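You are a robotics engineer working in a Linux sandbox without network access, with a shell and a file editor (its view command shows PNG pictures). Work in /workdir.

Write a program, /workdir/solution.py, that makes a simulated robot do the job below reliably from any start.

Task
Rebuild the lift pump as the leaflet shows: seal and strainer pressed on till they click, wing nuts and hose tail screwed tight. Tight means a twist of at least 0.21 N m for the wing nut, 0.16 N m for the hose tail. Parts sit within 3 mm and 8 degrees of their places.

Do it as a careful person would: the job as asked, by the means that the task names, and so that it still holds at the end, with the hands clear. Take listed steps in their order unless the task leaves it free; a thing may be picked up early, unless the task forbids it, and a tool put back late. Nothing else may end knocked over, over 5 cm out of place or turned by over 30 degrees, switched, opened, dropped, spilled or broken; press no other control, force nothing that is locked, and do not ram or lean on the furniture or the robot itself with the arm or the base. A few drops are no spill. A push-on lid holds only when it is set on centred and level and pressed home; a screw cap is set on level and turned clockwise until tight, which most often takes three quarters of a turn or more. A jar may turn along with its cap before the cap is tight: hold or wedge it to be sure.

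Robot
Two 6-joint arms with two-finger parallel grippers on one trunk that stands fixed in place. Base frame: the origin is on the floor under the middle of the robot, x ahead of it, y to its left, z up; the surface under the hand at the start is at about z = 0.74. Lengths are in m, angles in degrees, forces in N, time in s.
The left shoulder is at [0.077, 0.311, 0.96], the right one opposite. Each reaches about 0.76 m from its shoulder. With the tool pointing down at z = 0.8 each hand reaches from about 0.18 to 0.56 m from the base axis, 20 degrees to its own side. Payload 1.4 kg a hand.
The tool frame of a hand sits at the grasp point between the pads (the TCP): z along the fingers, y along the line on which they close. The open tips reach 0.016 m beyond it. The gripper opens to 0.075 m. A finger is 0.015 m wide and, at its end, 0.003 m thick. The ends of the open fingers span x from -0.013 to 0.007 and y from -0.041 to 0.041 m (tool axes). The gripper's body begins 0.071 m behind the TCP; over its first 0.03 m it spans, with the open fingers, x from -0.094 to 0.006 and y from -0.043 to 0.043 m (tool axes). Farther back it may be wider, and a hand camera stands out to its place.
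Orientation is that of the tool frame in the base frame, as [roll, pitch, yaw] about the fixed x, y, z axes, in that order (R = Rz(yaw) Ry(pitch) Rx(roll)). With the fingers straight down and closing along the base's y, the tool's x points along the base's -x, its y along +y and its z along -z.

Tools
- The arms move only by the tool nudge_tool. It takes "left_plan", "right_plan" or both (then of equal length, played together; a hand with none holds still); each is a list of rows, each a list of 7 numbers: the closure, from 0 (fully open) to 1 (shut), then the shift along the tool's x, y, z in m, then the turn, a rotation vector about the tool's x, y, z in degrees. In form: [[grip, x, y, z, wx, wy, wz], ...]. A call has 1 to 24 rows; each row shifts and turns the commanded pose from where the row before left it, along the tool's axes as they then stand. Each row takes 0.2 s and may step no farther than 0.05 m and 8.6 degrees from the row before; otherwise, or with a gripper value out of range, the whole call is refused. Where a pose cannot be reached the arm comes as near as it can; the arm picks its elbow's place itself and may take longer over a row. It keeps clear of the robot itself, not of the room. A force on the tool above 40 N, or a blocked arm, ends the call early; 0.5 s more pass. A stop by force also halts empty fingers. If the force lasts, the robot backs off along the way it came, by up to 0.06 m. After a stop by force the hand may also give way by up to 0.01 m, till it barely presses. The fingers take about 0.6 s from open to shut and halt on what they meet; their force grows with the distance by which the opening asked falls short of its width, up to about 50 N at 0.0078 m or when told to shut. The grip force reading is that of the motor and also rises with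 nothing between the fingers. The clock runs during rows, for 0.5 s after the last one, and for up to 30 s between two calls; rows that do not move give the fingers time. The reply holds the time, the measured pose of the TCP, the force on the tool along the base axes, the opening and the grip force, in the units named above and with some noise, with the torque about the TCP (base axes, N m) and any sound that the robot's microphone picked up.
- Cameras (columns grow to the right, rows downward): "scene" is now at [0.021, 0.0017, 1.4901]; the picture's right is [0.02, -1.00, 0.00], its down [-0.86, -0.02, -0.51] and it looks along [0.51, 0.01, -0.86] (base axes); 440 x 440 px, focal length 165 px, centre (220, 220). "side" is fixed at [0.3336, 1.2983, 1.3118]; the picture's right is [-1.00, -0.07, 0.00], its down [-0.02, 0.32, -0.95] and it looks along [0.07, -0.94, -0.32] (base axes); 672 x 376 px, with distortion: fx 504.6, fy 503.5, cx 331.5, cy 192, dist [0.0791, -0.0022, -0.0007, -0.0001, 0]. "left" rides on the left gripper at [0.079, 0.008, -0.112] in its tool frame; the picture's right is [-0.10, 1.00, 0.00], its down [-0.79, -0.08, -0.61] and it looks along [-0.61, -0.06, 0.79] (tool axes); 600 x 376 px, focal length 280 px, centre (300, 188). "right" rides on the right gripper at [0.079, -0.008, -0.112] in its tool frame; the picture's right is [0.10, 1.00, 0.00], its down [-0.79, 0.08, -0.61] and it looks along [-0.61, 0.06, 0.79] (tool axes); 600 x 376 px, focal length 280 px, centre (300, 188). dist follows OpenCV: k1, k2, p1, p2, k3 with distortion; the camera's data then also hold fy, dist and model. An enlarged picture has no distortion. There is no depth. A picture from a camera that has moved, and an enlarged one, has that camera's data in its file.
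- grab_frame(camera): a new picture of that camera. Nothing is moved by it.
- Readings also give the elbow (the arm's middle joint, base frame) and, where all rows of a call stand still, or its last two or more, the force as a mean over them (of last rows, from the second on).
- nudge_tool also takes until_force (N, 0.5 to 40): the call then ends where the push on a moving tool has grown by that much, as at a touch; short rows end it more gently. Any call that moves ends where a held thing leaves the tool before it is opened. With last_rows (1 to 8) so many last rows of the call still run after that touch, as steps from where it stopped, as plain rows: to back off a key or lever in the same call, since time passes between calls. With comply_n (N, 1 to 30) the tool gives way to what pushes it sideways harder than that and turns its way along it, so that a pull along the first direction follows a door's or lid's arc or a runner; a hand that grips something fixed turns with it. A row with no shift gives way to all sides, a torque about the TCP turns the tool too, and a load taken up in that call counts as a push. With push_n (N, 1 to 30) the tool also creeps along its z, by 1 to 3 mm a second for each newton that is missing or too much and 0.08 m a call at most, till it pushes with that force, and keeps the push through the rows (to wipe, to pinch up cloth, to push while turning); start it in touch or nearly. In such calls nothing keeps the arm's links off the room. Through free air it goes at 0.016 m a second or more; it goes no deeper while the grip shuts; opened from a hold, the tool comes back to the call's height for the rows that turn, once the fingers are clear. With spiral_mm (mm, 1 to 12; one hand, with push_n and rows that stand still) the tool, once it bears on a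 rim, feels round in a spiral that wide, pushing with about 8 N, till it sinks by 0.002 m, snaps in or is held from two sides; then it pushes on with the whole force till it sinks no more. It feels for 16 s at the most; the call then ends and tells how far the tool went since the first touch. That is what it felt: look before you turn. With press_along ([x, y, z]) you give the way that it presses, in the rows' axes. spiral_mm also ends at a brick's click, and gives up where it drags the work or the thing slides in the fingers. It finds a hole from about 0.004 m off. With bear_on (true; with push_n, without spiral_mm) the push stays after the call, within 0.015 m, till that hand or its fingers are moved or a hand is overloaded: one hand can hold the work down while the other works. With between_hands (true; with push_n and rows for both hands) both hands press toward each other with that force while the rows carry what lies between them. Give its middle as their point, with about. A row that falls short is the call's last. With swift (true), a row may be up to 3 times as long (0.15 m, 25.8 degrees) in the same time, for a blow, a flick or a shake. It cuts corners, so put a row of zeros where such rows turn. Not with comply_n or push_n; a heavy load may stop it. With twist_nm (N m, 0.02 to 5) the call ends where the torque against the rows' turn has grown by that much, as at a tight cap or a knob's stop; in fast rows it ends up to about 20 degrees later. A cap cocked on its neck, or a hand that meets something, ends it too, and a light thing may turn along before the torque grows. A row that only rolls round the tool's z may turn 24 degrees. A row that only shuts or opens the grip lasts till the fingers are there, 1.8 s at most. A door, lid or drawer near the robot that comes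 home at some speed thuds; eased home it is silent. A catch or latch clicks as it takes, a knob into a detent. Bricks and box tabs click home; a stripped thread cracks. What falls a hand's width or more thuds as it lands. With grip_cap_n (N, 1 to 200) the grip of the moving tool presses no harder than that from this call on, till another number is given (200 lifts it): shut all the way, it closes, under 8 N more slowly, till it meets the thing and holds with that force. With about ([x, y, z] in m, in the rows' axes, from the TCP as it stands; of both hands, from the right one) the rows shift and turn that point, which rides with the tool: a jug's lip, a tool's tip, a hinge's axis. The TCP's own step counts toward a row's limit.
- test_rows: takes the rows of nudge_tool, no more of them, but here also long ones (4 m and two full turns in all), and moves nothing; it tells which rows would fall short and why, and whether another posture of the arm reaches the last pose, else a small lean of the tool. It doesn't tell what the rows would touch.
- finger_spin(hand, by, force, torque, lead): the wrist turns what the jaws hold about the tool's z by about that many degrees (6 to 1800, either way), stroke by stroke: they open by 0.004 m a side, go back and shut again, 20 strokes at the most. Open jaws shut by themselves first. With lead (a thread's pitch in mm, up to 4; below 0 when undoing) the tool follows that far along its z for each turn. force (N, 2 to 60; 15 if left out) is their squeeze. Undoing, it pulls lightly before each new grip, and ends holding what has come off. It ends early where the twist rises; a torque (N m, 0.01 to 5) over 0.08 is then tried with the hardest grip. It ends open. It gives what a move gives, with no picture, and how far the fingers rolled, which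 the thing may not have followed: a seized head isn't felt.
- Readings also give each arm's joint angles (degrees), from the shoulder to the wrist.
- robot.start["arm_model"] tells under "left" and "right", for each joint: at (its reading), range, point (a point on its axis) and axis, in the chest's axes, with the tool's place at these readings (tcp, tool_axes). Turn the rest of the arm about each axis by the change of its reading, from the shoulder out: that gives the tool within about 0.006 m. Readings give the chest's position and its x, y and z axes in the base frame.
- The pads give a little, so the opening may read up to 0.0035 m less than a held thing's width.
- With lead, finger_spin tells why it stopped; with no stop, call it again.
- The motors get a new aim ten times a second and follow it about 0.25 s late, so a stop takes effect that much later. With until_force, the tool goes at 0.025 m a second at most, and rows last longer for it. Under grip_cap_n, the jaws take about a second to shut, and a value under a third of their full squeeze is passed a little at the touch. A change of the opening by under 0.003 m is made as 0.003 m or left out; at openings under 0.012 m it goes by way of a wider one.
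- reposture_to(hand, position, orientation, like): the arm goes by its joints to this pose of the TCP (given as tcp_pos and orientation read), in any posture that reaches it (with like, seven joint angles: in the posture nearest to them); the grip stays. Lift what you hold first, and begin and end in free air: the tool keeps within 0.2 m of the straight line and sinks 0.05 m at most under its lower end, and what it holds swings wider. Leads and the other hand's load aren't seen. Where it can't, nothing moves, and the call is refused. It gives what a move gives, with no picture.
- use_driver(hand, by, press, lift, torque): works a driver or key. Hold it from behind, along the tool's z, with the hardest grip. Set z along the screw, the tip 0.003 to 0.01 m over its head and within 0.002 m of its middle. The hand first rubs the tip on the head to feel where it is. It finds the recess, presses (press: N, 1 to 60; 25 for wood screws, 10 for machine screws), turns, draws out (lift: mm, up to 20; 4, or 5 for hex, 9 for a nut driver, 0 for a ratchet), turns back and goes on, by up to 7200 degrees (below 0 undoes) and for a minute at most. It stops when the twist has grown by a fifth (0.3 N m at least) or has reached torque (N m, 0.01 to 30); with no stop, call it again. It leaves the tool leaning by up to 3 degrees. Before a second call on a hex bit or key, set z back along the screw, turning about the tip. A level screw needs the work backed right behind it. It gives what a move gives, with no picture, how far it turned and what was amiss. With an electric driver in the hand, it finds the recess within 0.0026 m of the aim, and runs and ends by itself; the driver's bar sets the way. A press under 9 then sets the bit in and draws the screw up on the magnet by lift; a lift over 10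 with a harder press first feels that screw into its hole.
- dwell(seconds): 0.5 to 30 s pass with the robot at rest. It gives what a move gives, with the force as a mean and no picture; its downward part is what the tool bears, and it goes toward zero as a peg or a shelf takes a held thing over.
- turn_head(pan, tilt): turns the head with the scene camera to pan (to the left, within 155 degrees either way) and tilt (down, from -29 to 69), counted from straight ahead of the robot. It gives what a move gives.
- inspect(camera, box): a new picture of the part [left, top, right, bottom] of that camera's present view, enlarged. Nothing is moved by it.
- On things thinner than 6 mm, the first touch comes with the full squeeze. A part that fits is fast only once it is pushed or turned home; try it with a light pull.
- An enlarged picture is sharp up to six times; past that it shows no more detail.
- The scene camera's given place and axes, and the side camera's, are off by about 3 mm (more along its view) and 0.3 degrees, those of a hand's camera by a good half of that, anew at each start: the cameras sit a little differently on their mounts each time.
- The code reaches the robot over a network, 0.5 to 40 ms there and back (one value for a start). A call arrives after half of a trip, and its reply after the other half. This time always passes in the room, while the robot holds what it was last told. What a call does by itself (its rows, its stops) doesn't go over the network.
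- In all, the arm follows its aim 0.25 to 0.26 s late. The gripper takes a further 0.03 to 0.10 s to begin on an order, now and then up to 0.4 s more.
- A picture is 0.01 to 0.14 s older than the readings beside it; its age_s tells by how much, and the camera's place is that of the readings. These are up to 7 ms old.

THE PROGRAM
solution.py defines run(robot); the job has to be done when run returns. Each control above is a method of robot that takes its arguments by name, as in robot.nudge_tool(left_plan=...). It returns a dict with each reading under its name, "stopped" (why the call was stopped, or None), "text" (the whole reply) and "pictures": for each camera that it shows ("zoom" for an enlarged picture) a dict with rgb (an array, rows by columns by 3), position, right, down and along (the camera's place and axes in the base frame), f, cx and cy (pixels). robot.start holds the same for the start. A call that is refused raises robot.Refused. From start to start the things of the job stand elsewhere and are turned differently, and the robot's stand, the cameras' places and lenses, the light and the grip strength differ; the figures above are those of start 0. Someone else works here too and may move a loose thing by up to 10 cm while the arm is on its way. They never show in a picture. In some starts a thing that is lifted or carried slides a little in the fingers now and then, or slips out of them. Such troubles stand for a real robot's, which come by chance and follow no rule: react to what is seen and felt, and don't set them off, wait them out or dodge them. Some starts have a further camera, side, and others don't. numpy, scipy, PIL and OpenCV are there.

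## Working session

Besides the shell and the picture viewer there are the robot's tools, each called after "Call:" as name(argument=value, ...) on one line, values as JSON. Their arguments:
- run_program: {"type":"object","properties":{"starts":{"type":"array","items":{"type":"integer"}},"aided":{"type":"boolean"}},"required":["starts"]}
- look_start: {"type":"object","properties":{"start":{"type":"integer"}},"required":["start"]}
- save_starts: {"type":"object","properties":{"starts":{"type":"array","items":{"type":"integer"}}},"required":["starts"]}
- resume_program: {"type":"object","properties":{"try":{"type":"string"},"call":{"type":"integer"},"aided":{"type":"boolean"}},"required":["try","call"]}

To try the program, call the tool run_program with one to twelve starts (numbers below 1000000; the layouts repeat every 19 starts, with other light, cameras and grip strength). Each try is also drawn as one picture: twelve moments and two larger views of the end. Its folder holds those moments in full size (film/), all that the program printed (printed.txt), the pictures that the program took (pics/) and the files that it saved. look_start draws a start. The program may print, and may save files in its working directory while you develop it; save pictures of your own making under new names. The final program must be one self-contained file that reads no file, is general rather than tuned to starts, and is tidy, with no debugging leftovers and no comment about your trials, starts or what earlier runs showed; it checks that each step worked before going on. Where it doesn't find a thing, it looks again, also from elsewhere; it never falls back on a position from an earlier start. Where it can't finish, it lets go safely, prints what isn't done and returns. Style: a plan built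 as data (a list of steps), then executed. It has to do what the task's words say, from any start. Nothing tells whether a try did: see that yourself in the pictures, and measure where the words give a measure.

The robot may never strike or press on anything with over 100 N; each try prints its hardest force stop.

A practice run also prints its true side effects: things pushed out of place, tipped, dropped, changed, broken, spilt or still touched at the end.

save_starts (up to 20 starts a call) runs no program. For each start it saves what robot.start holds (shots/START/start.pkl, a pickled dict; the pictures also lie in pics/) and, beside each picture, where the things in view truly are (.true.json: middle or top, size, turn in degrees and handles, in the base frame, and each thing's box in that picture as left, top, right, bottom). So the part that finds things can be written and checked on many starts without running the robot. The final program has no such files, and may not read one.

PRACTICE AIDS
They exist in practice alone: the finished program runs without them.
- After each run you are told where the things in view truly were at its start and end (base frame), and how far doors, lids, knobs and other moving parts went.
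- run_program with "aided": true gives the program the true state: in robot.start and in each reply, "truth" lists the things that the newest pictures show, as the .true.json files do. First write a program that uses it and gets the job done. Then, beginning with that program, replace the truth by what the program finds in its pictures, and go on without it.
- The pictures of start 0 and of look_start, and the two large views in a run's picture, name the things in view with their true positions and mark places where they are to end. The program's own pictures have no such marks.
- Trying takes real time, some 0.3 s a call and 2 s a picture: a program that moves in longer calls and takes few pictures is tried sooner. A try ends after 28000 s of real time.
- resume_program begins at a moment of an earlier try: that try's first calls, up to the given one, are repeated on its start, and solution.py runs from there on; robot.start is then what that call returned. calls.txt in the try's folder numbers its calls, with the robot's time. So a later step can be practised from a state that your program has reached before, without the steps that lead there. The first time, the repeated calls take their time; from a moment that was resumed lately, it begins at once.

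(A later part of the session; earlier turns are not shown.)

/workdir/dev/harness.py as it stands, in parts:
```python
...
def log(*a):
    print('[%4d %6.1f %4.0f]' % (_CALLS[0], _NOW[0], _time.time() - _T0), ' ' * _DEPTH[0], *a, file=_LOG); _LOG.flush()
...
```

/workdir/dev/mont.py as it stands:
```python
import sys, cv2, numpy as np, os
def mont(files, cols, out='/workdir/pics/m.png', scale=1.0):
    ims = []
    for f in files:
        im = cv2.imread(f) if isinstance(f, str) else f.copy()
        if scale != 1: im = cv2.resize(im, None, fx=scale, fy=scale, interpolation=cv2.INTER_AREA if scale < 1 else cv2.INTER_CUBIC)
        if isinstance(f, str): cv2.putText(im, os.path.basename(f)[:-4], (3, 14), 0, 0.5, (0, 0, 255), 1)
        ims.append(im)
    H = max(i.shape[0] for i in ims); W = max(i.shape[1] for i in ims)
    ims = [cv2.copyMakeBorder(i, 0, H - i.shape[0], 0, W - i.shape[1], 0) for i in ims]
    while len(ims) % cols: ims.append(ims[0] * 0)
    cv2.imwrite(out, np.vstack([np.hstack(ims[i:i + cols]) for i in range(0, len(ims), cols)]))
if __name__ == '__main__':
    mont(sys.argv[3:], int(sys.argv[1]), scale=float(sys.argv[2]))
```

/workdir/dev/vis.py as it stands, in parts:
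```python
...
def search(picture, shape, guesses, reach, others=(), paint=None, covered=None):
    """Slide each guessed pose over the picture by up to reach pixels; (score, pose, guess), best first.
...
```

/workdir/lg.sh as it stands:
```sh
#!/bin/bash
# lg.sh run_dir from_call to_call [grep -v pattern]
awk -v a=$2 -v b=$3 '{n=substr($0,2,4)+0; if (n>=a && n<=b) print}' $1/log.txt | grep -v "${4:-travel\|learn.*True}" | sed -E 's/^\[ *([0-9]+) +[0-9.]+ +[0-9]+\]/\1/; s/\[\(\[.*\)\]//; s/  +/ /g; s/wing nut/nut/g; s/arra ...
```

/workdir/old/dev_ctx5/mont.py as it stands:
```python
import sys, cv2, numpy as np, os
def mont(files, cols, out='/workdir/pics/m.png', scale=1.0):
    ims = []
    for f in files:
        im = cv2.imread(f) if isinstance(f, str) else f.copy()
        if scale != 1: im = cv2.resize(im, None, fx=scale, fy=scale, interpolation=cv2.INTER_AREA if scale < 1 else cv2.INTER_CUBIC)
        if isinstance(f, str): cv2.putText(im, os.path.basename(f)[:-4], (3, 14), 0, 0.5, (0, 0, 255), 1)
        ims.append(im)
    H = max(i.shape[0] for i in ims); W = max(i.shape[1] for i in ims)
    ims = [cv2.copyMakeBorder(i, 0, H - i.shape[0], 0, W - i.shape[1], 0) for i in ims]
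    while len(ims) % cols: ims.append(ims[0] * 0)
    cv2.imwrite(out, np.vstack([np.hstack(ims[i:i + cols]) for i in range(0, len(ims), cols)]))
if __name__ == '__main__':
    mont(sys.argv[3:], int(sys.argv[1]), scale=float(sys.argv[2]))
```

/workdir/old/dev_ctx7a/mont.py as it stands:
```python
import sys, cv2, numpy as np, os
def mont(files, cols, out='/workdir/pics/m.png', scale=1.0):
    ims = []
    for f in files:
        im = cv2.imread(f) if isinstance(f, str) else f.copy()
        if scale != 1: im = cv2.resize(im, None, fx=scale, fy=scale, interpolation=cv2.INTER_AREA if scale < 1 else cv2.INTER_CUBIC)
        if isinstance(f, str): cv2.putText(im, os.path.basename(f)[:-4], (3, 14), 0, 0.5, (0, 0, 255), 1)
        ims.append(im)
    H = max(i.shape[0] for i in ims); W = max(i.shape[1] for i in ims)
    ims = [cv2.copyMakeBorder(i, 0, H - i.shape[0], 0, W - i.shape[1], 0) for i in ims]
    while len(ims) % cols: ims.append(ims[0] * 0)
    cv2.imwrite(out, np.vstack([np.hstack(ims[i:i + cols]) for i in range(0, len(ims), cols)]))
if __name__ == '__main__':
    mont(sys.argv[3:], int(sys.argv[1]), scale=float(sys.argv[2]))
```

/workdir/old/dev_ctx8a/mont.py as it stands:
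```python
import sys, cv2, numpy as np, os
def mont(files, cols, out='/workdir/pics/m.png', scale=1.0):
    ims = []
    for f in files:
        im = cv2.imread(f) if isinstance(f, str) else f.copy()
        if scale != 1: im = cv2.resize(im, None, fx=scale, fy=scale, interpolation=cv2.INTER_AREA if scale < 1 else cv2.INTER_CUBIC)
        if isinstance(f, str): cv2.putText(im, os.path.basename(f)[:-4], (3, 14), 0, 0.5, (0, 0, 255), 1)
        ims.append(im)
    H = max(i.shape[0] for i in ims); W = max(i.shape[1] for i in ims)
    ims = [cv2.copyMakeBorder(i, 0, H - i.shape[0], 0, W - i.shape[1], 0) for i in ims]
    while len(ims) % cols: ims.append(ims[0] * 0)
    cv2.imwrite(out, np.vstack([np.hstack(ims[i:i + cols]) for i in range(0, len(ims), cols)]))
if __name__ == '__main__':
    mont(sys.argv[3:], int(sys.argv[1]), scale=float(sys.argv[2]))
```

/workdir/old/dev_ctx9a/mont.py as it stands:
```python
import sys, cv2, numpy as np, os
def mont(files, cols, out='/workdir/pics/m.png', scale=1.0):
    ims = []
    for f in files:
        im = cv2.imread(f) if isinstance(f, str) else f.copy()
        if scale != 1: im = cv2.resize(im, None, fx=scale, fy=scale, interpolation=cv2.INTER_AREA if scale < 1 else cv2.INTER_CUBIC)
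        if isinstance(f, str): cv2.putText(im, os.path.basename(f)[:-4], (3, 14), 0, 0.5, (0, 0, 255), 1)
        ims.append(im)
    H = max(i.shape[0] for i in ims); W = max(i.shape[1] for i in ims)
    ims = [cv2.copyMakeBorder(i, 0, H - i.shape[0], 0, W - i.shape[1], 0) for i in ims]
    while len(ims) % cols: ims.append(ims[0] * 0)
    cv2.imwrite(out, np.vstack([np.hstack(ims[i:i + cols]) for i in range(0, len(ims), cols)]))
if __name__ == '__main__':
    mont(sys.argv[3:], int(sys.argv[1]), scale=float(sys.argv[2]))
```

```bash
cd /workdir; for s in 72 50 42 73; do echo == $s; grep "STEP\|!!" runs/032_start$s/log.txt | cut -c1-150 | sed -E 's/^\[ *([0-9]+) +[0-9.]+ +[0-9]+\]/\1/; s/  +/ /g' | tr '\n' ';' ; echo; done; W=170 ./lg.sh runs/032_start72 100 190
```

```text
== 72
39 STEP 0 seal again 0;83 STEP 1 impeller again 0;128 !! carry_out Trouble the impeller is not home ;131 STEP 1 impeller again 1;218 !! locate Trouble no impeller is to be found ;221 STEP 1 impeller again 2;314 !! locate Trouble no impeller is to be found ;317 STEP 1 impeller again 3;407 !! locate Trouble no impeller is to be found ;410 STEP 1 impeller again 4;486 !! locate Trouble no impeller is to be found ;
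== 50
41 STEP 0 seal again 0;85 STEP 1 impeller again 0;130 STEP 2 gasket again 0;157 STEP 3 cover again 0;186 STEP 4 wing nut again 0;306 !! run Stopped stopped in row 3 (left hand): the torque grew by the amount asked; the commanded pose is now the measured one ;343 !! run Stopped stopped in row 3 (left hand): the torque grew by the amount asked; the commanded pose is now the measured one ;375 !! run Stopped stopped in row 7 (left hand): the torque grew by the amount asked; the commanded pose is now the measured one ;403 STEP 5 wing nut again 0;521 !! run Stopped stopped in row 10 (left hand): the held thing left the tool; the commanded pose is now the measured one ;526 STEP 5 wing nut again 1;557 !! run Stopped stopped in row 7 (left hand): the torque grew by the amount asked; the commanded pose is now the measured one ;584 !! run Stopped stopped in row 6 (left hand): the torque grew by the amount asked; the commanded pose is now the measured one ;606 !! run Stopped stopped in row 7 (left hand): the torque grew by the amount asked; the commanded pose is now the measured one ;632 STEP 6 wing nut again 0;747 !! run Stopped stopped in row 18 (left hand): the torque grew by the amount asked; the commanded pose is now the measured one ;760 !! run Stopped stopped in row 18 (left hand): the torque grew by the amount asked; the commanded pose is now the measured one ;771 !! run Stopped stopped in row 18 (left hand): the torque grew by the amount asked; the commanded pose is now the measured one ;791 STEP 7 strainer again 0;860 !! put_on Trouble the strainer does not go on ;870 STEP 7 strainer again 1;882 !! carry_out Trouble the strainer is not where it was ;885 STEP 7 strainer again 2;945 STEP 8 poppet again 0;998 STEP 9 hose tail again 0;1054 !! run Stopped stopped in row 3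 (left hand): the torque grew by the amount asked; the commanded pose is now the measured one ;
== 42
39 STEP 0 seal again 0;84 STEP 1 impeller again 0;163 !! run Stopped stopped in row 2 (left hand): the force on the tool passed its limit at 41 N (the readings are from after the st;169 STEP 2 gasket again 0;196 STEP 3 cover again 0;225 STEP 4 wing nut again 0;358 !! run Stopped stopped in row 4 (right hand): the torque grew by the amount asked; the commanded pose is now the measured one ;382 STEP 5 wing nut again 0;394 !! take Trouble the fingers missed the wing nut ;398 STEP 5 wing nut again 1;436 !! run Stopped stopped in row 4 (left hand): the held thing left the tool; the commanded pose is now the measured one ;440 STEP 5 wing nut again 2;476 !! run Stopped stopped in row 3 (right hand): the held thing left the tool; the commanded pose is now the measured one ;480 STEP 5 wing nut again 3;588 !! run Stopped stopped in row 13 (left hand): the held thing left the tool; the commanded pose is now the measured one ;593 STEP 5 wing nut again 4;623 !! run Stopped stopped in row 15 (left hand): the torque grew by the amount asked; the commanded pose is now the measured one ;646 STEP 6 wing nut again 0;683 !! take Trouble the fingers missed the wing nut ;687 STEP 6 wing nut again 1;829 !! run Stopped stopped in row 6 (left hand): the torque grew by the amount asked; the commanded pose is now the measured one ;853 STEP 7 strainer again 0;898 STEP 8 poppet again 0;926 STEP 9 hose tail again 0;1063 !! locate Trouble no hose tail is to be found ;1066 STEP 9 hose tail again 1;1144 !! locate Trouble no hose tail is to be found ;1147 STEP 9 hose tail again 2;1229 !! locate Trouble no hose tail is to be found ;1232 STEP 9 hose tail again 3;1300 !! carry_out Trouble the hose tail is not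 where it was ;1303 STEP 9 hose tail again 4;1385 !! locate Trouble no hose tail is to be found ;
== 73
41 STEP 0 seal again 0;83 STEP 1 impeller again 0;128 STEP 2 gasket again 0;157 STEP 3 cover again 0;185 STEP 4 wing nut again 0;286 !! run Stopped stopped in row 6 (left hand): the torque grew by the amount asked; the commanded pose is now the measured one ;313 !! run Stopped stopped in row 9 (left hand): the torque grew by the amount asked; the commanded pose is now the measured one ;337 STEP 5 wing nut again 0;464 !! run Stopped stopped in row 18 (left hand): the torque grew by the amount asked; the commanded pose is now the measured one ;505 !! run Stopped stopped in row 7 (left hand): the torque grew by the amount asked; the commanded pose is now the measured one ;529 STEP 6 wing nut again 0;553 !! take Trouble the fingers missed the wing nut ;557 STEP 6 wing nut again 1;617 !! run Stopped the arm fell short ;621 STEP 6 wing nut again 2;676 !! run Stopped the arm fell short ;680 STEP 6 wing nut again 3;751 !! locate Trouble no wing nut is to be found ;754 STEP 6 wing nut again 4;827 !! run Stopped the arm fell short ;
100 held True impeller 0.38 [-0. 0. 0.07 -0.16 0.04 -0.04] open 14.4 world impeller mid [543.2 30. 862.6] tilt 1 yaw 1 o017
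103 held True impeller 0.44 [ 0.05 -0.03 0.04 0.17 0.11 -0.08] open 14.4 world impeller mid [542.3 29.7 847.2] tilt 0 yaw 1 o018
104 settle [-0.13 0.68 -0.21 -0.06 -0.04 -0.12] tries 1
105 feel_in True [ 0.53 0.62 -1.07] calls 1 F [-5.7, 1.7, 1.0]
110 on seat impeller True 0.40 [-0.06 0.17 11.2 -1.2 0.01 -1.5 ] 7] yaw -23 tilt 30 side -0 [] o019
110 PRESS 27
112 grip left 9.0 -> 8.4
116 settle [-0.74 -0.09 0.56 -0.1 0.04 0.08] tries 3
117 feel_in True [ 0.66 -1.93 -1.91] calls 1 F [4.9, -2.9, 1.9]
119 F [-1.6, 0.6, 4.2] [539.93 28.9 857.96]
120 F [0.7, -1.8, 8.5] [545.99 25.54 850.11]
121 F [-0.4, -1.1, 17.7] [548.4 24.7 844.52]
122 F [-2.2, 0.0, 25.6] [546.28 26.6 838.21]
123 F [-2.3, -0.2, 31.5] [544.85 26.99 833.32]
126 pressed 
128 on seat impeller False 0.15 [-0.01 -0.04 9.32 -1.97 3.72 -0.13] .4] yaw -30 tilt 39 side 1 [] o020
128 !! carry_out Trouble the impeller is not home 
128 RECOVER
131 STEP 1 impeller again 1
134 on seat impeller False 0.20 [ 0.04 0.06 8.75 0.42 3.92 -1.02] .1] yaw -29 tilt 30 side 0 [] o021
134 LOCATE impeller
142 SURVEY board [542.24 27.39 754. ] 0.3 leaflet [744. -6.] -13 o022
142 cover mid [384.7 -36. 763.4] tilt 11 yaw 57
142 gasket mid [577.1 202.9 763.7] tilt 0 yaw 0
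142 impeller mid [ 397.7 -138.9 758.6] tilt 5 yaw 134
142 strainer mid [ 359.6 -222.5 751. ] tilt 180 yaw 2
142 hose tail mid [613.9 275.6 772.5] tilt 2 yaw 0
142 poppet mid [650.6 332.7 759.1] tilt 1 yaw -21
142 nut mid [ 627.4 -239.5 761. ] tilt 90 yaw -78
142 nut mid [ 499.9 -191.2 763.5] tilt 180 yaw 81
142 nut mid [393.2 -0.5 746.2] tilt 117 yaw -107
142 runners-up [('impeller', ([ 627., -247., 762.])), ('impeller', ([ 504., -191., 762.])), ('strainer', ([399., 156., 763.])), ('hose tail', ([467., 276., 766.])), ('nut
146 sight False impeller mid [ 397.7 -138.9 758.6] tilt 5 yaw 134 moved [0. 0. 0. 0. 0. 0.] ['0.08/0.26/0.06', '0.09/0.28/0.08'] [] o023
149 sight False impeller mid [ 626.6 -247. 762.1] tilt 2 yaw -32 moved [0. 0. 0. 0. 0. 0.] ['0.06/0.23/0.02', '0.11/0.27/0.08'] [] o024
153 sight False impeller mid [ 504.5 -191.4 761.5] tilt 0 yaw -22 moved [0. 0. 0. 0. 0. 0.] ['0.06/0.22/0.01', '0.06/0.25/0.05'] [] o025
159 sight False impeller mid [593.4 335.4 747.4] tilt 13 yaw 64 moved [0. 0. 0. 0. 0. 0.] ['0.12/0.17/0.04', '0.02/0.00/-0.46'] [] o026
165 sight False impeller mid [ 656.9 -118. 762.3] tilt 3 yaw -100 moved [0. 0. 0. 0. 0. 0.] ['0.30/0.57/0.51', '0.04/0.00/-0.27'] [] o027
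```

```bash
cd /workdir; W=220 ./lg.sh runs/032_start42 926 1000 "learn.*True"; tail -32 runs/032_start42/printed.txt | cut -c1-200
```

```text
926 on seat poppet True 0.57 [-0.02 0.03 0.1 0.03 0.07 -0.03] .3] yaw -28 tilt 20 side 0 [] o165
926 STEP 9 hose tail again 0
926 LOCATE hose tail
927 travel left p [570.4 296.9 840.4] yaw -0 tilt 30 side 0
930 sight True hose tail mid [614.7 298.4 752.5] tilt 108 yaw 98 moved [-1.18 0.05 0.05 0.3 -1.27 -0.22] ['0.32/0.74/0.72', '0.14/0.41/0.34'] [] o166
930 choose ('left', 'p [600.2 298.3 765.1] yaw 12 tilt 22 side -13', 'w 29/45', ([-1, 0, 11]), 'detour', '', 'c37 0.4s')
931 travel left p [600.2 298.3 810.1] yaw 12 tilt 22 side -13
933 sight True hose tail mid [614.3 298.3 753.1] tilt 107 yaw 96 moved [-0.52 0.18 0.28 1.78 -0.85 -1.54] ['0.25/0.70/0.62'] o167
933 choose ('left', 'p [599.6 298.2 765.5] yaw 10 tilt 23 side -12', 'w 29/45', ([-1, 0, 11]), 'detour', '', 'c37 0.1s')
933 TAKE hose tail mid [614.3 298.3 753.1] tilt 107 yaw 96
936 sight True hose tail mid [614.2 297.5 753.4] tilt 107 yaw 96 moved [-0.06 -0.64 0.34 -2.26 -0.06 0.06] ['0.28/0.68/0.63'] o168
938 grip left 0.0 -> 29.1
940 held True hose tail 0.31 [-0.69 0.1 -0.92 -0.04 -0.86 -0.11] open 29.1 world hose tail mid [610.2 298.6 788. ] tilt 107 yaw -138 [] o169
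940 SET DOWN
940 travel left p [378.1 -86.1 803.4] yaw -103 tilt 20 side -0
947 set down hose tail mid [ 375. -100. 766.7] tilt 107 yaw 77
947 LOCATE hose tail
948 travel left p [359.8 -75.1 859.2] yaw -51 tilt 20 side 0
952 sight True hose tail mid [ 379. -105.4 766.7] tilt 107 yaw -32 moved [ 9.08 -7.53 0.02 -33.82 -81.82 -41.43] ['0.42/0.75/0.88', '0.17/0.38/0.34'] [] o170
952 choose ('right', 'p [ 379.3 -104.8 772.8] yaw 58 tilt 57 side -1', 'w 29/45', ([-2, 0, 9]), 'detour', '', 'c24 0.1s')
953 travel right p [ 379.3 -104.8 817.8] yaw 58 tilt 57 side -1
956 sight True hose tail mid [ 378.3 -109. 766.7] tilt 107 yaw -32 moved [-0.56 -3.65 0.11 0.57 -0.02 -0.35] ['0.24/0.46/0.40'] o171
956 choose ('right', 'p [ 378.5 -108.4 776.4] yaw 58 tilt 57 side -1', 'w 29/45', ([ 1, 0, 11]), 'detour', '', 'c24 0.2s')
956 TAKE hose tail mid [ 378.3 -109. 766.7] tilt 107 yaw -32
959 sight False hose tail mid [ 378.3 -109. 766.7] tilt 107 yaw -32 moved [0. 0. 0. 0. 0. 0.] ['0.30/0.08/0.16'] o172
961 grip right 0.0 -> 28.2
963 held True hose tail 0.35 [ 0.64 -0.08 2.28 2.86 0.44 -2.34] open 28.2 world hose tail mid [ 376.8 -111.5 804.7] tilt 106 yaw -137 [] o173
963 SET DOWN
963 travel right p [367.2 -91.8 800.4] yaw 133 tilt -35 side 0
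970 set down hose tail mid [ 375. -100. 771.8] tilt 0 yaw 137
970 LOCATE hose tail
971 travel right p [ 367.8 -103.5 864.6] yaw 32 tilt 10 side 0
975 sight False hose tail mid [ 375. -100. 771.8] tilt 0 yaw 137 moved [0. 0. 0. 0. 0. 0.] ['0.17/0.79/0.68', '0.13/0.55/0.56'] [] o174
983 SURVEY board [444.61 25.46 754. ] 0.1 leaflet [602. 31.] 3 o175
983 hose tail mid [ 374.1 -104.7 766.7] tilt 107 yaw 49
983 runners-up [('hose tail', ([354., 259., 780.]))]
983 travel right p [ 362.6 -103.8 862.7] yaw 33 tilt 10 side 0
987 sight False hose tail mid [ 374.1 -104.7 766.7] tilt 107 yaw 49 moved [0. 0. 0. 0. 0. 0.] ['0.17/0.81/0.66', '0.12/0.61/0.55'] [] o176
987 travel left p [361. 255.7 882.3] yaw -8 tilt -0 side 0
992 sight False hose tail mid [354.4 259. 779.6] tilt 174 yaw -3 moved [0. 0. 0. 0. 0. 0.] ['0.07/0.09/-0.12', '0.13/0.09/-0.01'] [] o177
992 travel left p [510.9 97.3 866.8] yaw -91 tilt 30 side 0
994 travel right p [442.7 -55.4 840.8] yaw 55 tilt 40 side 0
997 travel right p [ 457.1 -133.7 869.7] yaw 23 tilt 10 side 0
Trouble: the fingers missed the wing nut
Trouble: stopped in row 4 (left hand): the held thing left the tool; the commanded pose is now the measured one
Trouble: stopped in row 3 (right hand): the held thing left the tool; the commanded pose is now the measured one
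Trouble: stopped in row 13 (left hand): the held thing left the tool; the commanded pose is now the measured one
Trouble: the fingers missed the wing nut
Trouble: no hose tail is to be found
Trouble: no hose tail is to be found
Trouble: no hose tail is to be found
Trouble: the hose tail is not where it was
Trouble: no hose tail is to be found
Not done: hose tail
```

```bash
cd /workdir; d=runs/032_start42; python3 dev/mont.py 3 0.7 $d/o166*.jpg $d/o170*.jpg $d/o171*.jpg $d/o173*.jpg $d/o174*.jpg $d/o176*.jpg
```

```text
(no output)
```

View /workdir/pics/m.png

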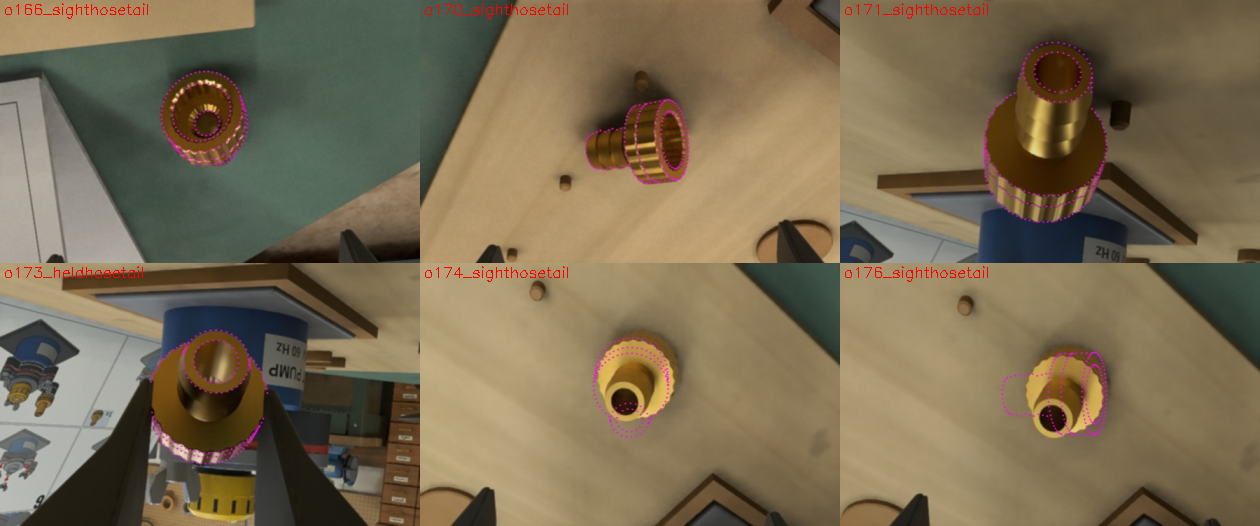

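```bash
cd /workdir; W=200 ./lg.sh runs/032_start42 382 490 "learn.*True\|travel\|SURVEY"; echo ....;  W=200 ./lg.sh runs/032_start42 646 740 "learn.*True\|travel\|SURVEY"
```

```text
382 on seat nut True 0.42 [ 0.05 -0.17 0.51 0.98 0.84 105.54] 0.2] yaw -1 tilt 8 side -2 [] o066
382 STEP 5 nut again 0
382 LOCATE nut
386 sight True nut mid [ 565.2 -232.6 758. ] tilt 91 yaw 8 moved [ 3.44 0.88 -3.13 -3.59 17.5 -0.08] ['0.18/0.42/0.26', '0.50/0.58/0.56'] [] o067
386 choose ('right', 'p [ 565.8 -237. 769.8] yaw -96 tilt -20 side 0', 'w 28/44', ([ 0. , 0. , 12.5]), 'detour', 'rough', 'c29 0.7s')
389 sight True nut mid [ 564. -234.1 760.9] tilt 92 yaw 6 moved [-0.9 -1.42 3.08 0.85 0.92 -2.25] ['0.34/0.74/0.60'] o068
389 choose ('right', 'p [ 564.2 -238.8 770.9] yaw -96 tilt -20 side 0', 'w 28/44', ([ 1, 0, 11]), 'detour', 'rough', 'c26 0.5s')
389 TAKE nut mid [ 564. -234.1 760.9] tilt 92 yaw 6
392 sight True nut mid [ 564.3 -233.7 761.3] tilt 92 yaw 6 moved [ 0.33 0.35 0.3 -0.23 1.02 0.28] ['0.41/0.78/0.68'] o069
394 grip right 0.0 -> 2.9
394 !! take Trouble the fingers missed the nut 
394 RECOVER
398 STEP 5 nut again 1
398 LOCATE nut
402 sight True nut mid [ 593.7 -203.4 745.9] tilt 118 yaw 106 moved [ 22.23 18.62 -11.17 37.61 9.31 90.85] ['0.12/0.02/-0.16', '0.47/0.36/0.45'] [] o070
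402 choose ('right', 'p [ 592.2 -203.7 757.1] yaw 16 tilt 32 side -0', 'w 29/45', ([ 3, 0, 13]), 'detour', '', 'c39 0.2s')
405 sight True nut mid [ 594.3 -203.5 746.5] tilt 118 yaw 106 moved [ 0.51 -0.13 0.48 0.54 -0.47 0.21] ['0.31/0.31/0.32'] o071
405 choose ('right', 'p [ 592.7 -203.9 757.6] yaw 16 tilt 32 side -0', 'w 29/45', ([ 3, 0, 13]), 'detour', '', 'c39 0.2s')
405 TAKE nut mid [ 594.3 -203.5 746.5] tilt 118 yaw 106
408 sight True nut mid [ 598.9 -201.8 744.4] tilt 116 yaw 107 moved [ 4.53 1.51 -2.32 0.77 -1.47 0.31] ['0.44/0.36/0.43'] o072
410 grip right 0.0 -> 28.5
412 held True nut 0.38 [ 2.81 0.13 -1.64 0.06 -1.87 -0.4 ] open 28.5 world nut mid [ 594.4 -203.7 784.8] tilt 116 yaw -73 [] o073
412 SET DOWN
421 set down nut mid [350. 0. 761.] tilt 90 yaw 13
421 LOCATE nut
426 sight True nut mid [350.2 -2.1 760.7] tilt 92 yaw -168 moved [ 0.12 -2.12 -0.07 36.2 -157.82 2.05] ['0.41/0.62/0.60', '0.42/0.63/0.60'] [] o074
426 choose ('left', 'p [347.9 8.7 768.2] yaw -77 tilt 52 side -1', 'w 29/45', ([ 1, 0, 11]), 'detour', '', 'c25 0.3s')
430 sight True nut mid [349.9 -2.8 760.7] tilt 90 yaw -167 moved [-0.28 -0.66 -0.12 1.05 0.39 0.01] ['0.39/0.36/0.41'] o075
430 choose ('left', 'p [347.7 7.9 768.5] yaw -77 tilt 50 side -1', 'w 29/45', ([ 1, 0, 11]), 'detour', '', 'c25 0.3s')
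430 TAKE nut mid [349.9 -2.8 760.7] tilt 90 yaw -167
433 sight True nut mid [350.5 -3.8 760.7] tilt 90 yaw -169 moved [ 0.33 -1.07 -0.05 0.35 -0.73 -1.34] ['0.42/0.25/0.38'] o076
435 grip left 0.0 -> 27.8
436 <nudge_tool {}> stopped in row 4 (left hand): the held thing left the tool; the commanded pose is now the measured one
436 !! run Stopped stopped in row 4 (left hand): the held thing left the tool; the commanded pose is now the measured one 
436 RECOVER
440 STEP 5 nut again 2
440 LOCATE nut
444 sight True nut mid [ 292.4 -214.6 746.9] tilt 91 yaw 30 moved [-1.22 -0.33 0.18 0.46 2.95 4.98] ['0.49/0.82/0.76', '0.53/0.78/0.83'] [] o077
444 choose ('left', 'p [ 291.2 -212. 757.8] yaw -60 tilt 29 side -1', 'w 29/39', ([ 0. , 0. , 12.5]), 'detour', '', 'c36 1.1s')
448 sight True nut mid [ 292.1 -215.1 746.4] tilt 92 yaw 30 moved [-0.32 -0.47 -0.5 0.75 -0.92 0.02] ['0.31/0.65/0.57'] o078
448 choose ('left', 'p [ 291.9 -214.6 759.2] yaw -60 tilt 28 side -0', 'w 29/39', ([ 3, 0, 13]), 'detour', '', 'c36 0.8s')
448 TAKE nut mid [ 292.1 -215.1 746.4] tilt 92 yaw 30
451 sight True nut mid [ 292.4 -215.4 746.6] tilt 90 yaw 30 moved [ 0.38 -0.26 -0.01 -0.72 -1.01 -0.33] ['0.43/0.50/0.56'] o079
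453 grip left 0.0 -> 28.5
455 held True nut 0.39 [ 0.59 0.24 -1.36 0.62 -0.88 1.6 ] open 28.5 world nut mid [ 289.9 -215.2 782.6] tilt 91 yaw -152 [] o080
455 SET DOWN
462 set down nut mid [375. -75. 761.] tilt 90 yaw -135
462 LOCATE nut
467 sight True nut mid [375.2 -73.3 760.9] tilt 91 yaw 44 moved [ 0.3 1.8 0.08 112.66 -114.04 -2.15] ['0.43/0.64/0.64', '0.45/0.64/0.66'] [] o081
467 choose ('right', 'p [379.8 -77.4 771.4] yaw -46 tilt -21 side -3', 'w 29/45', ([-1, 0, 11]), 'detour', '', 'c25 0.3s')
471 sight True nut mid [374.2 -74.9 760.4] tilt 94 yaw 45 moved [-0.94 -1.55 -0.07 1.98 1.27 -0.44] ['0.28/0.77/0.58'] o082
471 choose ('right', 'p [379. -79.4 770.7] yaw -46 tilt -24 side -2', 'w 29/45', ([-1, 0, 11]), 'detour', '', 'c25 0.2s')
471 TAKE nut mid [374.2 -74.9 760.4] tilt 94 yaw 45
474 sight True nut mid [374.9 -75.1 760.8] tilt 93 yaw 44 moved [ 0.8 -0.06 0.33 -1.53 0.74 -0.6 ] ['0.39/0.76/0.68'] o083
475 grip right 0.0 -> 28.0
476 <nudge_tool {}> stopped in row 3 (right hand): the held thing left the tool; the commanded pose is now the measured one
476 !! run Stopped stopped in row 3 (right hand): the held thing left the tool; the commanded pose is now the measured one 
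476 RECOVER
480 STEP 5 nut again 3
480 LOCATE nut
487 strainer mid [291.7 -83.9 751. ] tilt 0 yaw 4
487 hose tail mid [615.8 298.4 752.1] tilt 109 yaw 98
487 poppet mid [419.4 259.9 773. ] tilt 0 yaw -11
487 nut mid [345.6 -46.4 760.4] tilt 116 yaw -137
487 nut mid [345.3 10.3 760.5] tilt 93 yaw -167
487 runners-up [('hose tail', ([354., 259., 778.]))]
....
646 on seat nut True 0.31 [ -0.05 -0.05 0.82 1.24 2.84 115.13] .2] yaw 10 tilt 10 side -0 [] o112
646 STEP 6 nut again 0
646 LOCATE nut
651 sight True nut mid [345. 7. 760.1] tilt 117 yaw 179 moved [ -2.77 -2.52 3.49 -25.65 10.07 -18.19] ['0.25/0.69/0.49', '0.36/0.79/0.65'] [] o113
651 choose ('right', 'p [344.3 12.1 771.8] yaw 89 tilt 3 side -4', 'w 29/45', ([ 3, 0, 13]), 'detour', '', 'c35 0.3s')
655 sight True nut mid [344.6 7.6 759.1] tilt 120 yaw 180 moved [-0.12 0.78 -0.61 -2.19 4.02 0.06] ['0.36/0.43/0.43'] o114
655 choose ('right', 'p [344.6 13.2 770.6] yaw 90 tilt 0 side 0', 'w 29/45', ([ 3, 0, 13]), 'detour', '', 'c34 0.2s')
655 TAKE nut mid [344.6 7.6 759.1] tilt 120 yaw 180
658 sight True nut mid [345. 7.5 759.4] tilt 119 yaw 179 moved [ 0.31 -0.11 0.15 0.49 -0.53 -0.12] ['0.42/0.28/0.40'] o115
660 grip right 0.0 -> 28.5
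662 held True nut 0.47 [ 0.33 -0.15 -0.05 -0.34 -2.81 -1.42] open 28.5 world nut mid [342.4 6.4 796.8] tilt 117 yaw 1 [] o116
662 SET DOWN
670 set down nut mid [ 400. -200. 761.] tilt 90 yaw -165
670 LOCATE nut
675 sight True nut mid [ 399.5 -201.5 760.7] tilt 91 yaw 14 moved [ -0.33 -1.42 -0.06 39.91 -156.55 -2.27] ['0.34/0.70/0.58', '0.47/0.73/0.71'] [] o117
675 choose ('right', 'p [ 401.7 -209.2 770.5] yaw -76 tilt -31 side -1', 'w 29/45', ([-1, 0, 11]), 'detour', '', 'c24 0.3s')
678 sight True nut mid [ 399. -202.9 760.2] tilt 92 yaw 14 moved [-0.43 -1.4 -0.37 0.08 2.16 -0.44] ['0.41/0.77/0.69'] o118
678 choose ('right', 'p [ 401.9 -212.2 770.7] yaw -77 tilt -32 side -4', 'w 29/45', ([ 0. , 0. , 12.5]), 'detour', '', 'c27 0.3s')
678 TAKE nut mid [ 399. -202.9 760.2] tilt 92 yaw 14
681 sight True nut mid [ 399.2 -202.8 760. ] tilt 92 yaw 14 moved [ 0.12 0.11 -0.24 -0.11 0.23 0.24] ['0.53/0.80/0.82'] o119
683 grip right 0.0 -> 0.0
683 !! take Trouble the fingers missed the nut 
683 RECOVER
687 STEP 6 nut again 1
687 LOCATE nut
692 sight False nut mid [ 399.2 -202.8 760. ] tilt 92 yaw 14 moved [0. 0. 0. 0. 0. 0.] ['0.53/0.80/0.82', '0.00/0.00/-0.20'] [] o120
700 strainer mid [291.6 -84. 751. ] tilt 0 yaw 4
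700 hose tail mid [615.7 298.4 752. ] tilt 109 yaw 98
700 poppet mid [419.3 260. 773. ] tilt 0 yaw -11
700 nut mid [ 439.3 -130.9 763.5] tilt 0 yaw 80
700 runners-up []
704 sight True nut mid [ 441.4 -131.4 759.9] tilt 118 yaw 78 moved [ -6.1 1.21 10.39 23.43 115.96 -0.74] ['0.13/0.43/0.24', '0.49/0.48/0.57'] [] o122
704 choose ('right', 'p [ 446.6 -132.7 771.5] yaw -12 tilt 2 side 1', 'w 29/45', ([ 3, 0, 13]), 'detour', '', 'c34 0.2s')
707 sight True nut mid [ 442.3 -131.8 759.7] tilt 119 yaw 78 moved [ 1. -0.35 -0.07 -0.44 0.82 0.15] ['0.33/0.47/0.43'] o123
707 choose ('right', 'p [ 447.7 -133. 771.2] yaw -12 tilt 1 side 0', 'w 29/45', ([ 3, 0, 13]), 'detour', '', 'c34 0.2s')
707 TAKE nut mid [ 442.3 -131.8 759.7] tilt 119 yaw 78
710 sight True nut mid [ 441.9 -132. 760. ] tilt 117 yaw 78 moved [-0.52 -0.08 0.05 -1.11 -1.53 -0.16] ['0.47/0.36/0.51'] o124
712 grip right 0.0 -> 28.5
714 held True nut 0.39 [-1.52 0.24 0.4 1.23 -0.88 0.05] open 28.5 world nut mid [ 440.4 -131.6 796.7] tilt 118 yaw -102 [] o125
714 SET DOWN
721 set down nut mid [ 400. -225. 761.] tilt 90 yaw -168
721 LOCATE nut
726 sight True nut mid [ 397.9 -230.4 760.3] tilt 117 yaw 12 moved [ -1.93 -6.36 3.55 -37.64 170.49 41.67] ['0.25/0.58/0.43', '0.42/0.62/0.63'] [] o126
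726 choose ('right', 'p [ 399.4 -238.1 770.7] yaw -78 tilt -37 side 0', 'w 29/45', ([-3. , 0. , 12.5]), 'detour', '', 'c34 0.2s')
729 sight True nut mid [ 397.7 -232.4 760.6] tilt 112 yaw 12 moved [-0.27 -1.68 -0.47 -4.76 -2.96 -0.46] ['0.36/0.64/0.55'] o127
729 choose ('right', 'p [ 399.2 -241.2 770.8] yaw -78 tilt -42 side 2', 'w 29/45', ([-3. , 0. , 12.5]), 'detour', '', 'c31 0.3s')
729 TAKE nut mid [ 397.7 -232.4 760.6] tilt 112 yaw 12
732 sight True nut mid [ 398.1 -232.2 760.3] tilt 112 yaw 13 moved [ 0.52 0.12 -0.2 -0.43 5.38 1.32] ['0.35/0.77/0.63'] o128
734 grip right 0.0 -> 28.5
736 held True nut 0.33 [ 2.31 0.31 0.17 -12.1 4.28 -4.02] open 28.5 world nut mid [ 395.4 -231.8 800. ] tilt 116 yaw -174 [] o129
736 SET DOWN
```

```bash
cd /workdir; cat > dev/t60.py <<'E'
import re,glob,sys
rows=[]
for f in sorted(glob.glob('runs/0[23]*_start*/log.txt')):
    L=open(f).read().split('\n'); ch=None
    for i,l in enumerate(L):
        if ' choose (' in l: ch=l
        if 'TAKE '+sys.argv[1] in l and ch:
            m=re.search(r"\('(\w+)', 'p \[(.*?)\] yaw (\S+) tilt (\S+) side (\S+)', 'w (\d+)/(\d+)', array\(\[(.*?)\]\)",ch)
            if not m: continue
            spot=[float(x) for x in m[8].split(',')]
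            tilt=re.search(r'tilt (\d+)',l)[1]; mid=re.search(r'mid \[(.*?)\]',l)[1].split()
            res='?';op='';held=''; last=''
            for k in L[i+1:i+14]:
                if 'sight ' in k and not op: last=' '.join(re.search(r'moved \[(.*?)\]',k)[1].split()[:3]) if 'True' in k else 'blind'
                if ' grip ' in k and not op: op=k.split('->')[1].strip()
                if '!!' in k: res='FAIL '+('left' if 'left the tool' in k else k.split('!!')[1][:30]); break
                if ' held ' in k:
                    res='ok' if 'True' in k else 'unseen'; held=' '.join('%.0f'%float(x) for x in re.search(r'\[([^\]]*?)\] open',k)[1].split()); break
            rows.append((int(m[6]),int(tilt),spot[0],16-spot[2],int(m[4]),f[5:-8].replace('_start','/'),l[1:5],m[1][0],'rough' in ch,mid[0],mid[1],op,res,held))
for r in sorted(rows):
    if int(sys.argv[2])<=r[0]<=int(sys.argv[3]) and int(sys.argv[4])<=r[1]: print('w%d nt%d x%.0f d%.1f t%d %s %s %s %s (%s %s) op %s %s | %s'%tuple(r[:8]+('R' if r[8] else '',)+r[9:]))
E
python3 dev/t60.py "wing nut" 0 99 45
```

```text
Traceback (most recent call last):
  File "/workdir/dev/t60.py", line 18, in <module>
    res='ok' if 'True' in k else 'unseen'; held=' '.join('%.0f'%float(x) for x in re.search(r'\[([^\]]*?)\] open',k)[1].split()); break
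                                                                                  ~~~~~~~~~~~~~~~~~~~~~~~~~~~~~~~~~~^^^
TypeError: 'NoneType' object is not subscriptable
```

```bash
cd /workdir; sed -i "s/for f in sorted(glob.glob('runs\/0\[23\]\*_start\*\/log.txt')):/for f in sorted(g for g in glob.glob('runs\/0*_start*\/log.txt') if int(g[5:8])>=int(sys.argv[5])):/; s/held=' '.join('%.0f'%float(x) for x in re.search(r'\\\\\[(\[^\\\\\]\]\*?)\\\\\] open',k)\[1\].split())/held=' '.join('%.0f'%float(x) for x in (re.search(r'\\\\[([^\\\\]]*?)\\\\] open',k) or [0,''])[1].split())/" dev/t60.py; python3 dev/t60.py "wing nut" 0 99 45 22
```

```text
w19 nt90 x0 d3.5 t30 029/38  181 r R (575.5 -44.1) op 17.7 ok | 1 1 2 2 3 2
w21 nt94 x0 d3.5 t20 028/6  250 l R (508.6 138.8) op 13.6 ok | -1 2 1 2 5 -3
w23 nt92 x-1 d5.0 t10 032/42  232 r R (391.4 -280.7) op 17.8 unseen | 0 0 0 0 0 0
w23 nt93 x-1 d5.0 t10 029/54  433 l R (402. 124.4) op 17.7 unseen | 0 0 0 0 0 0
w24 nt91 x1 d5.0 t20 031/34  215 r R (404.5 -138.1) op 17.4 unseen | 0 0 0 0 0 0
w27 nt89 x1 d5.0 t10 029/54  396 l R (374.7 -73.9) op 25.7 ok | -2 -0 -1 2 -2 -0
w27 nt90 x1 d5.0 t10 029/54  317 l R (233.1 -60.3) op 26.0 ok | -0 0 -1 -1 2 -2
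w27 nt90 x1 d5.0 t10 029/54  353 l R (422.9 76.9) op 26.0 ok | -0 -0 -0 -3 3 -1
w28 nt90 x1 d5.0 t10 029/54  374 l R (349.5 -73.4) op 27.6 ok | -1 -1 1 -5 3 1
w28 nt90 x1 d5.0 t50 029/38  205 l R (422.5 -75.) op 12.4 unseen | 0 0 0 0 0 0
w28 nt90 x1 d5.0 t50 029/52  570 r R (391.8 -21.7) op 12.0 ok | -9 -3 2 -1 10 -3
w28 nt90 x1 d5.0 t50 029/54  193 r R (463.9 120.7) op 12.1 ok | 2 0 -5 14 -16 -13
w28 nt90 x1 d5.0 t50 032/50  411 r R (554.1 -26.4) op 27.4 ok | 2 -0 -1 1 -1 -1
w28 nt90 x3 d3.0 t50 028/1  220 r R (407. -117.3) op 11.8 unseen | 0 0 0 0 0 0
w28 nt90 x3 d3.0 t50 028/17  340 r R (442.1 -71.5) op 12.2 ok | -3 1 -1 -17 14 18
w28 nt90 x3 d5.0 t40 028/17  654 l R (512. -31.9) op 12.2 unseen | 0 0 0 0 0 0
w28 nt90 x3 d5.0 t50 028/11  500 l R (427.5 -108.) op 13.6 unseen | 0 0 0 0 0 0
w28 nt91 x3 d3.0 t40 028/11  341 r R (292.5 -51.8) op 27.3 ok | -2 1 0 -1 -0 -1
w28 nt91 x3 d5.0 t50 028/11  548 l R (348.3 -29.9) op 14.3 ok | 4 -2 -1 9 11 -11
w28 nt92 x1 d5.0 t-20 032/42  389 r R (564. -234.1) op 2.9 FAIL  take Trouble the fingers miss | 
w28 nt93 x-3 d3.5 t0 031/36  225 l R (251.6 68.3) op 28.0 ok | -1 -0 -0 0 -1 -1
w28 nt93 x0 d3.5 t20 032/50  639 l R (573.2 140.5) op 27.4 ok | -1 -1 0 0 -0 -3
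w28 nt93 x1 d5.0 t0 029/38  372 r R (376.1 -250.4) op 27.9 ok | 0 0 0 -3 -2 -1
w28 nt93 x1 d5.0 t0 029/52  533 r R (404.4 -266.9) op 27.6 ok | -1 0 1 -2 -1 -0
w28 nt94 x1 d5.0 t0 029/54  454 l R (376.7 128.7) op 27.3 ok | -0 -0 -1 -0 -4 -1
w28 nt95 x-3 d3.5 t-10 031/26  380 r R (203.5 -169.1) op 26.4 ok | -2 0 -0 -6 -0 -2
w28 nt117 x3 d3.0 t30 029/38  539 r R (640.8 -165.5) op 27.6 ok | 0 -0 -1 1 -0 -2
w29 nt87 x0 d3.5 t-27 028/6  225 l  (372.9 -123.4) op 0.0 FAIL  take Trouble the fingers miss | 
w29 nt88 x-1 d5.0 t0 028/17  213 r R (362.4 -302.9) op 27.7 ok | -2 -0 0 0 1 -2
w29 nt89 x3 d3.0 t-1 028/6  187 r  (234.1 -223.1) op 28.4 ok | -2 0 -1 2 2 -1
w29 nt89 x3 d5.0 t49 031/34  238 r  (449.7 -27.4) op 27.9 ok | -1 0 -0 -2 -1 2
w29 nt89 x3 d5.0 t49 031/35  256 r  (400.7 -75.9) op 27.9 ok | -1 0 0 -1 -1 0
w29 nt90 x-3 d3.5 t-20 031/36  248 l  (348.3 176.8) op 11.8 ok | 4 -1 -2 -20 4 -10
w29 nt90 x-2 d7.0 t50 028/11  192 r  (474.5 -266.1) op 28.5 ok | -2 -1 1 5 -1 -1
w29 nt90 x-1 d5.0 t0 031/35  233 r  (231.5 -57.4) op 28.1 ok | -1 0 -0 -1 -0 -1
w29 nt90 x-1 d5.0 t0 032/73  346 r  (234.2 -62.8) op 28.1 ok | 2 1 1 -2 0 -1
w29 nt90 x0 d3.5 t-20 029/52  313 r  (399.6 -356.1) op 28.4 ok | 0 -0 0 5 1 1
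w29 nt90 x1 d5.0 t50 031/35  213 r  (460.8 122.4) op 27.9 ok | -1 0 0 -0 -1 -0
w29 nt90 x1 d5.0 t50 032/42  430 l  (349.9 -2.8) op 27.8 unseen | 
w29 nt90 x1 d5.0 t50 032/73  194 r  (464.8 116.6) op 27.7 ok | -0 0 -1 -1 2 -0
w29 nt90 x1 d5.0 t50 032/73  369 r  (432.9 -74.7) op 28.1 ok | 2 1 -1 -5 -0 1
w29 nt90 x3 d3.0 t-10 031/26  224 r  (230.9 -88.6) op 28.0 ok | -2 -0 0 -0 -0 3
w29 nt90 x3 d3.0 t-10 032/73  548 r  (170.4 28.8) op 0.0 FAIL  take Trouble the fingers miss | 
w29 nt90 x3 d3.0 t20 028/6  382 r  (410.4 -101.3) op 12.1 unseen | 0 0 0 0 0 0
w29 nt90 x3 d5.0 t40 031/26  247 r  (349.9 -150.3) op 28.0 ok | 1 0 0 2 1 -1
w29 nt90 x3 d5.0 t50 031/34  470 r  (501.6 -195.4) op 27.6 ok | -0 -1 0 4 2 3
w29 nt90 x3 d5.0 t50 032/42  257 l  (370.6 -121.9) op 12.2 ok | -6 -0 -2 -14 11 17
w29 nt91 x-3 d3.5 t-21 028/17  620 l  (346. 155.1) op 27.7 unseen | 0 0 0 0 0 0
w29 nt91 x-1 d5.0 t-11 031/36  413 r  (358.3 -298.3) op 3.1 unseen | 0 0 0 0 0 0
w29 nt91 x3 d3.0 t51 029/52  198 l  (613.5 -27.2) op 28.4 ok | -1 -1 -0 1 4 2
w29 nt91 x3 d5.0 t51 031/36  380 r  (436.4 -70.) op 28.0 ok | -0 0 1 2 2 -3
w29 nt92 x-1 d5.0 t-22 032/50  661 r  (397.7 -25.1) op 28.1 ok | -1 -0 1 1 0 -0
w29 nt92 x0 d3.5 t-32 032/42  678 r  (399. -202.9) op 0.0 FAIL  take Trouble the fingers miss | 
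w29 nt92 x1 d5.0 t40 029/38  587 l R (397. 98.5) op 27.3 ok | 1 0 0 -2 3 0
w29 nt92 x3 d3.0 t28 032/42  448 l  (292.1 -215.1) op 28.5 ok | 1 0 -1 1 -1 2
w29 nt93 x-3 d3.5 t0 028/17  488 l R (255.1 65.3) op 27.7 ok | -1 -0 1 3 -1 -2
w29 nt93 x-1 d5.0 t-3 031/26  532 l  (441.2 72.1) op 27.8 ok | -1 0 -0 1 -2 1
w29 nt94 x-1 d5.0 t-24 032/42  471 r  (374.2 -74.9) op 28.0 unseen | 
w29 nt94 x-1 d5.0 t-4 032/50  194 r  (505.3 -172.1) op 27.7 ok | -0 0 0 1 -2 1
w29 nt112 x-3 d3.5 t-42 032/42  729 r  (397.7 -232.4) op 28.5 ok | 2 0 0 -12 4 -4
w29 nt115 x3 d3.0 t45 031/26  406 l  (370.2 -170.6) op 28.4 ok | 1 -0 -1 -3 -0 1
w29 nt117 x3 d3.0 t3 029/38  563 r  (398.4 -125.4) op 28.5 ok | -1 0 -1 1 1 0
w29 nt117 x3 d5.0 t57 032/42  496 l  (345.6 -47.5) op 28.3 ok | 2 1 -1 -2 2 -2
w29 nt118 x0 d2.5 t2 028/11  522 r  (336.4 12.) op 28.5 ok | 2 0 -1 3 -1 -2
w29 nt118 x3 d3.0 t32 032/42  405 r  (594.3 -203.5) op 28.5 ok | 3 0 -2 0 -2 -0
w29 nt119 x0 d2.5 t1 028/17  510 l  (353. 154.8) op 28.5 ok | 0 -0 -0 1 -1 -2
w29 nt119 x0 d2.5 t1 028/17  532 l  (351.3 152.8) op 28.5 ok | -0 -0 -0 2 -1 -2
w29 nt119 x0 d2.5 t1 028/17  554 l  (350.2 152.6) op 28.5 ok | -0 -0 0 1 -2 -2
w29 nt119 x0 d2.5 t1 028/17  576 l  (350.7 153.3) op 28.5 ok | -0 -0 -0 2 -2 -3
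w29 nt119 x0 d2.5 t1 028/17  598 l  (350. 154.7) op 28.5 ok | 1 -0 2 0 -1 -1
w29 nt119 x3 d3.0 t1 032/42  707 r  (442.3 -131.8) op 28.5 ok | -2 0 0 1 -1 0
w29 nt120 x3 d3.0 t0 032/42  655 r  (344.6 7.6) op 28.5 ok | 0 -0 -0 -0 -3 -1
```

```bash
cd /workdir; for f in runs/03[12]*/log.txt; do grep -B4 -A7 "PRESS" $f | grep "on seat\|travel\|F \[\|pressed" | grep -v feel_in | sed -E 's/^\[ *([0-9]+) +[0-9.]+ +[0-9]+\]//; s/  +/ /g' | cut -c1-100 | head -0; done
```

```text
(no output)
```

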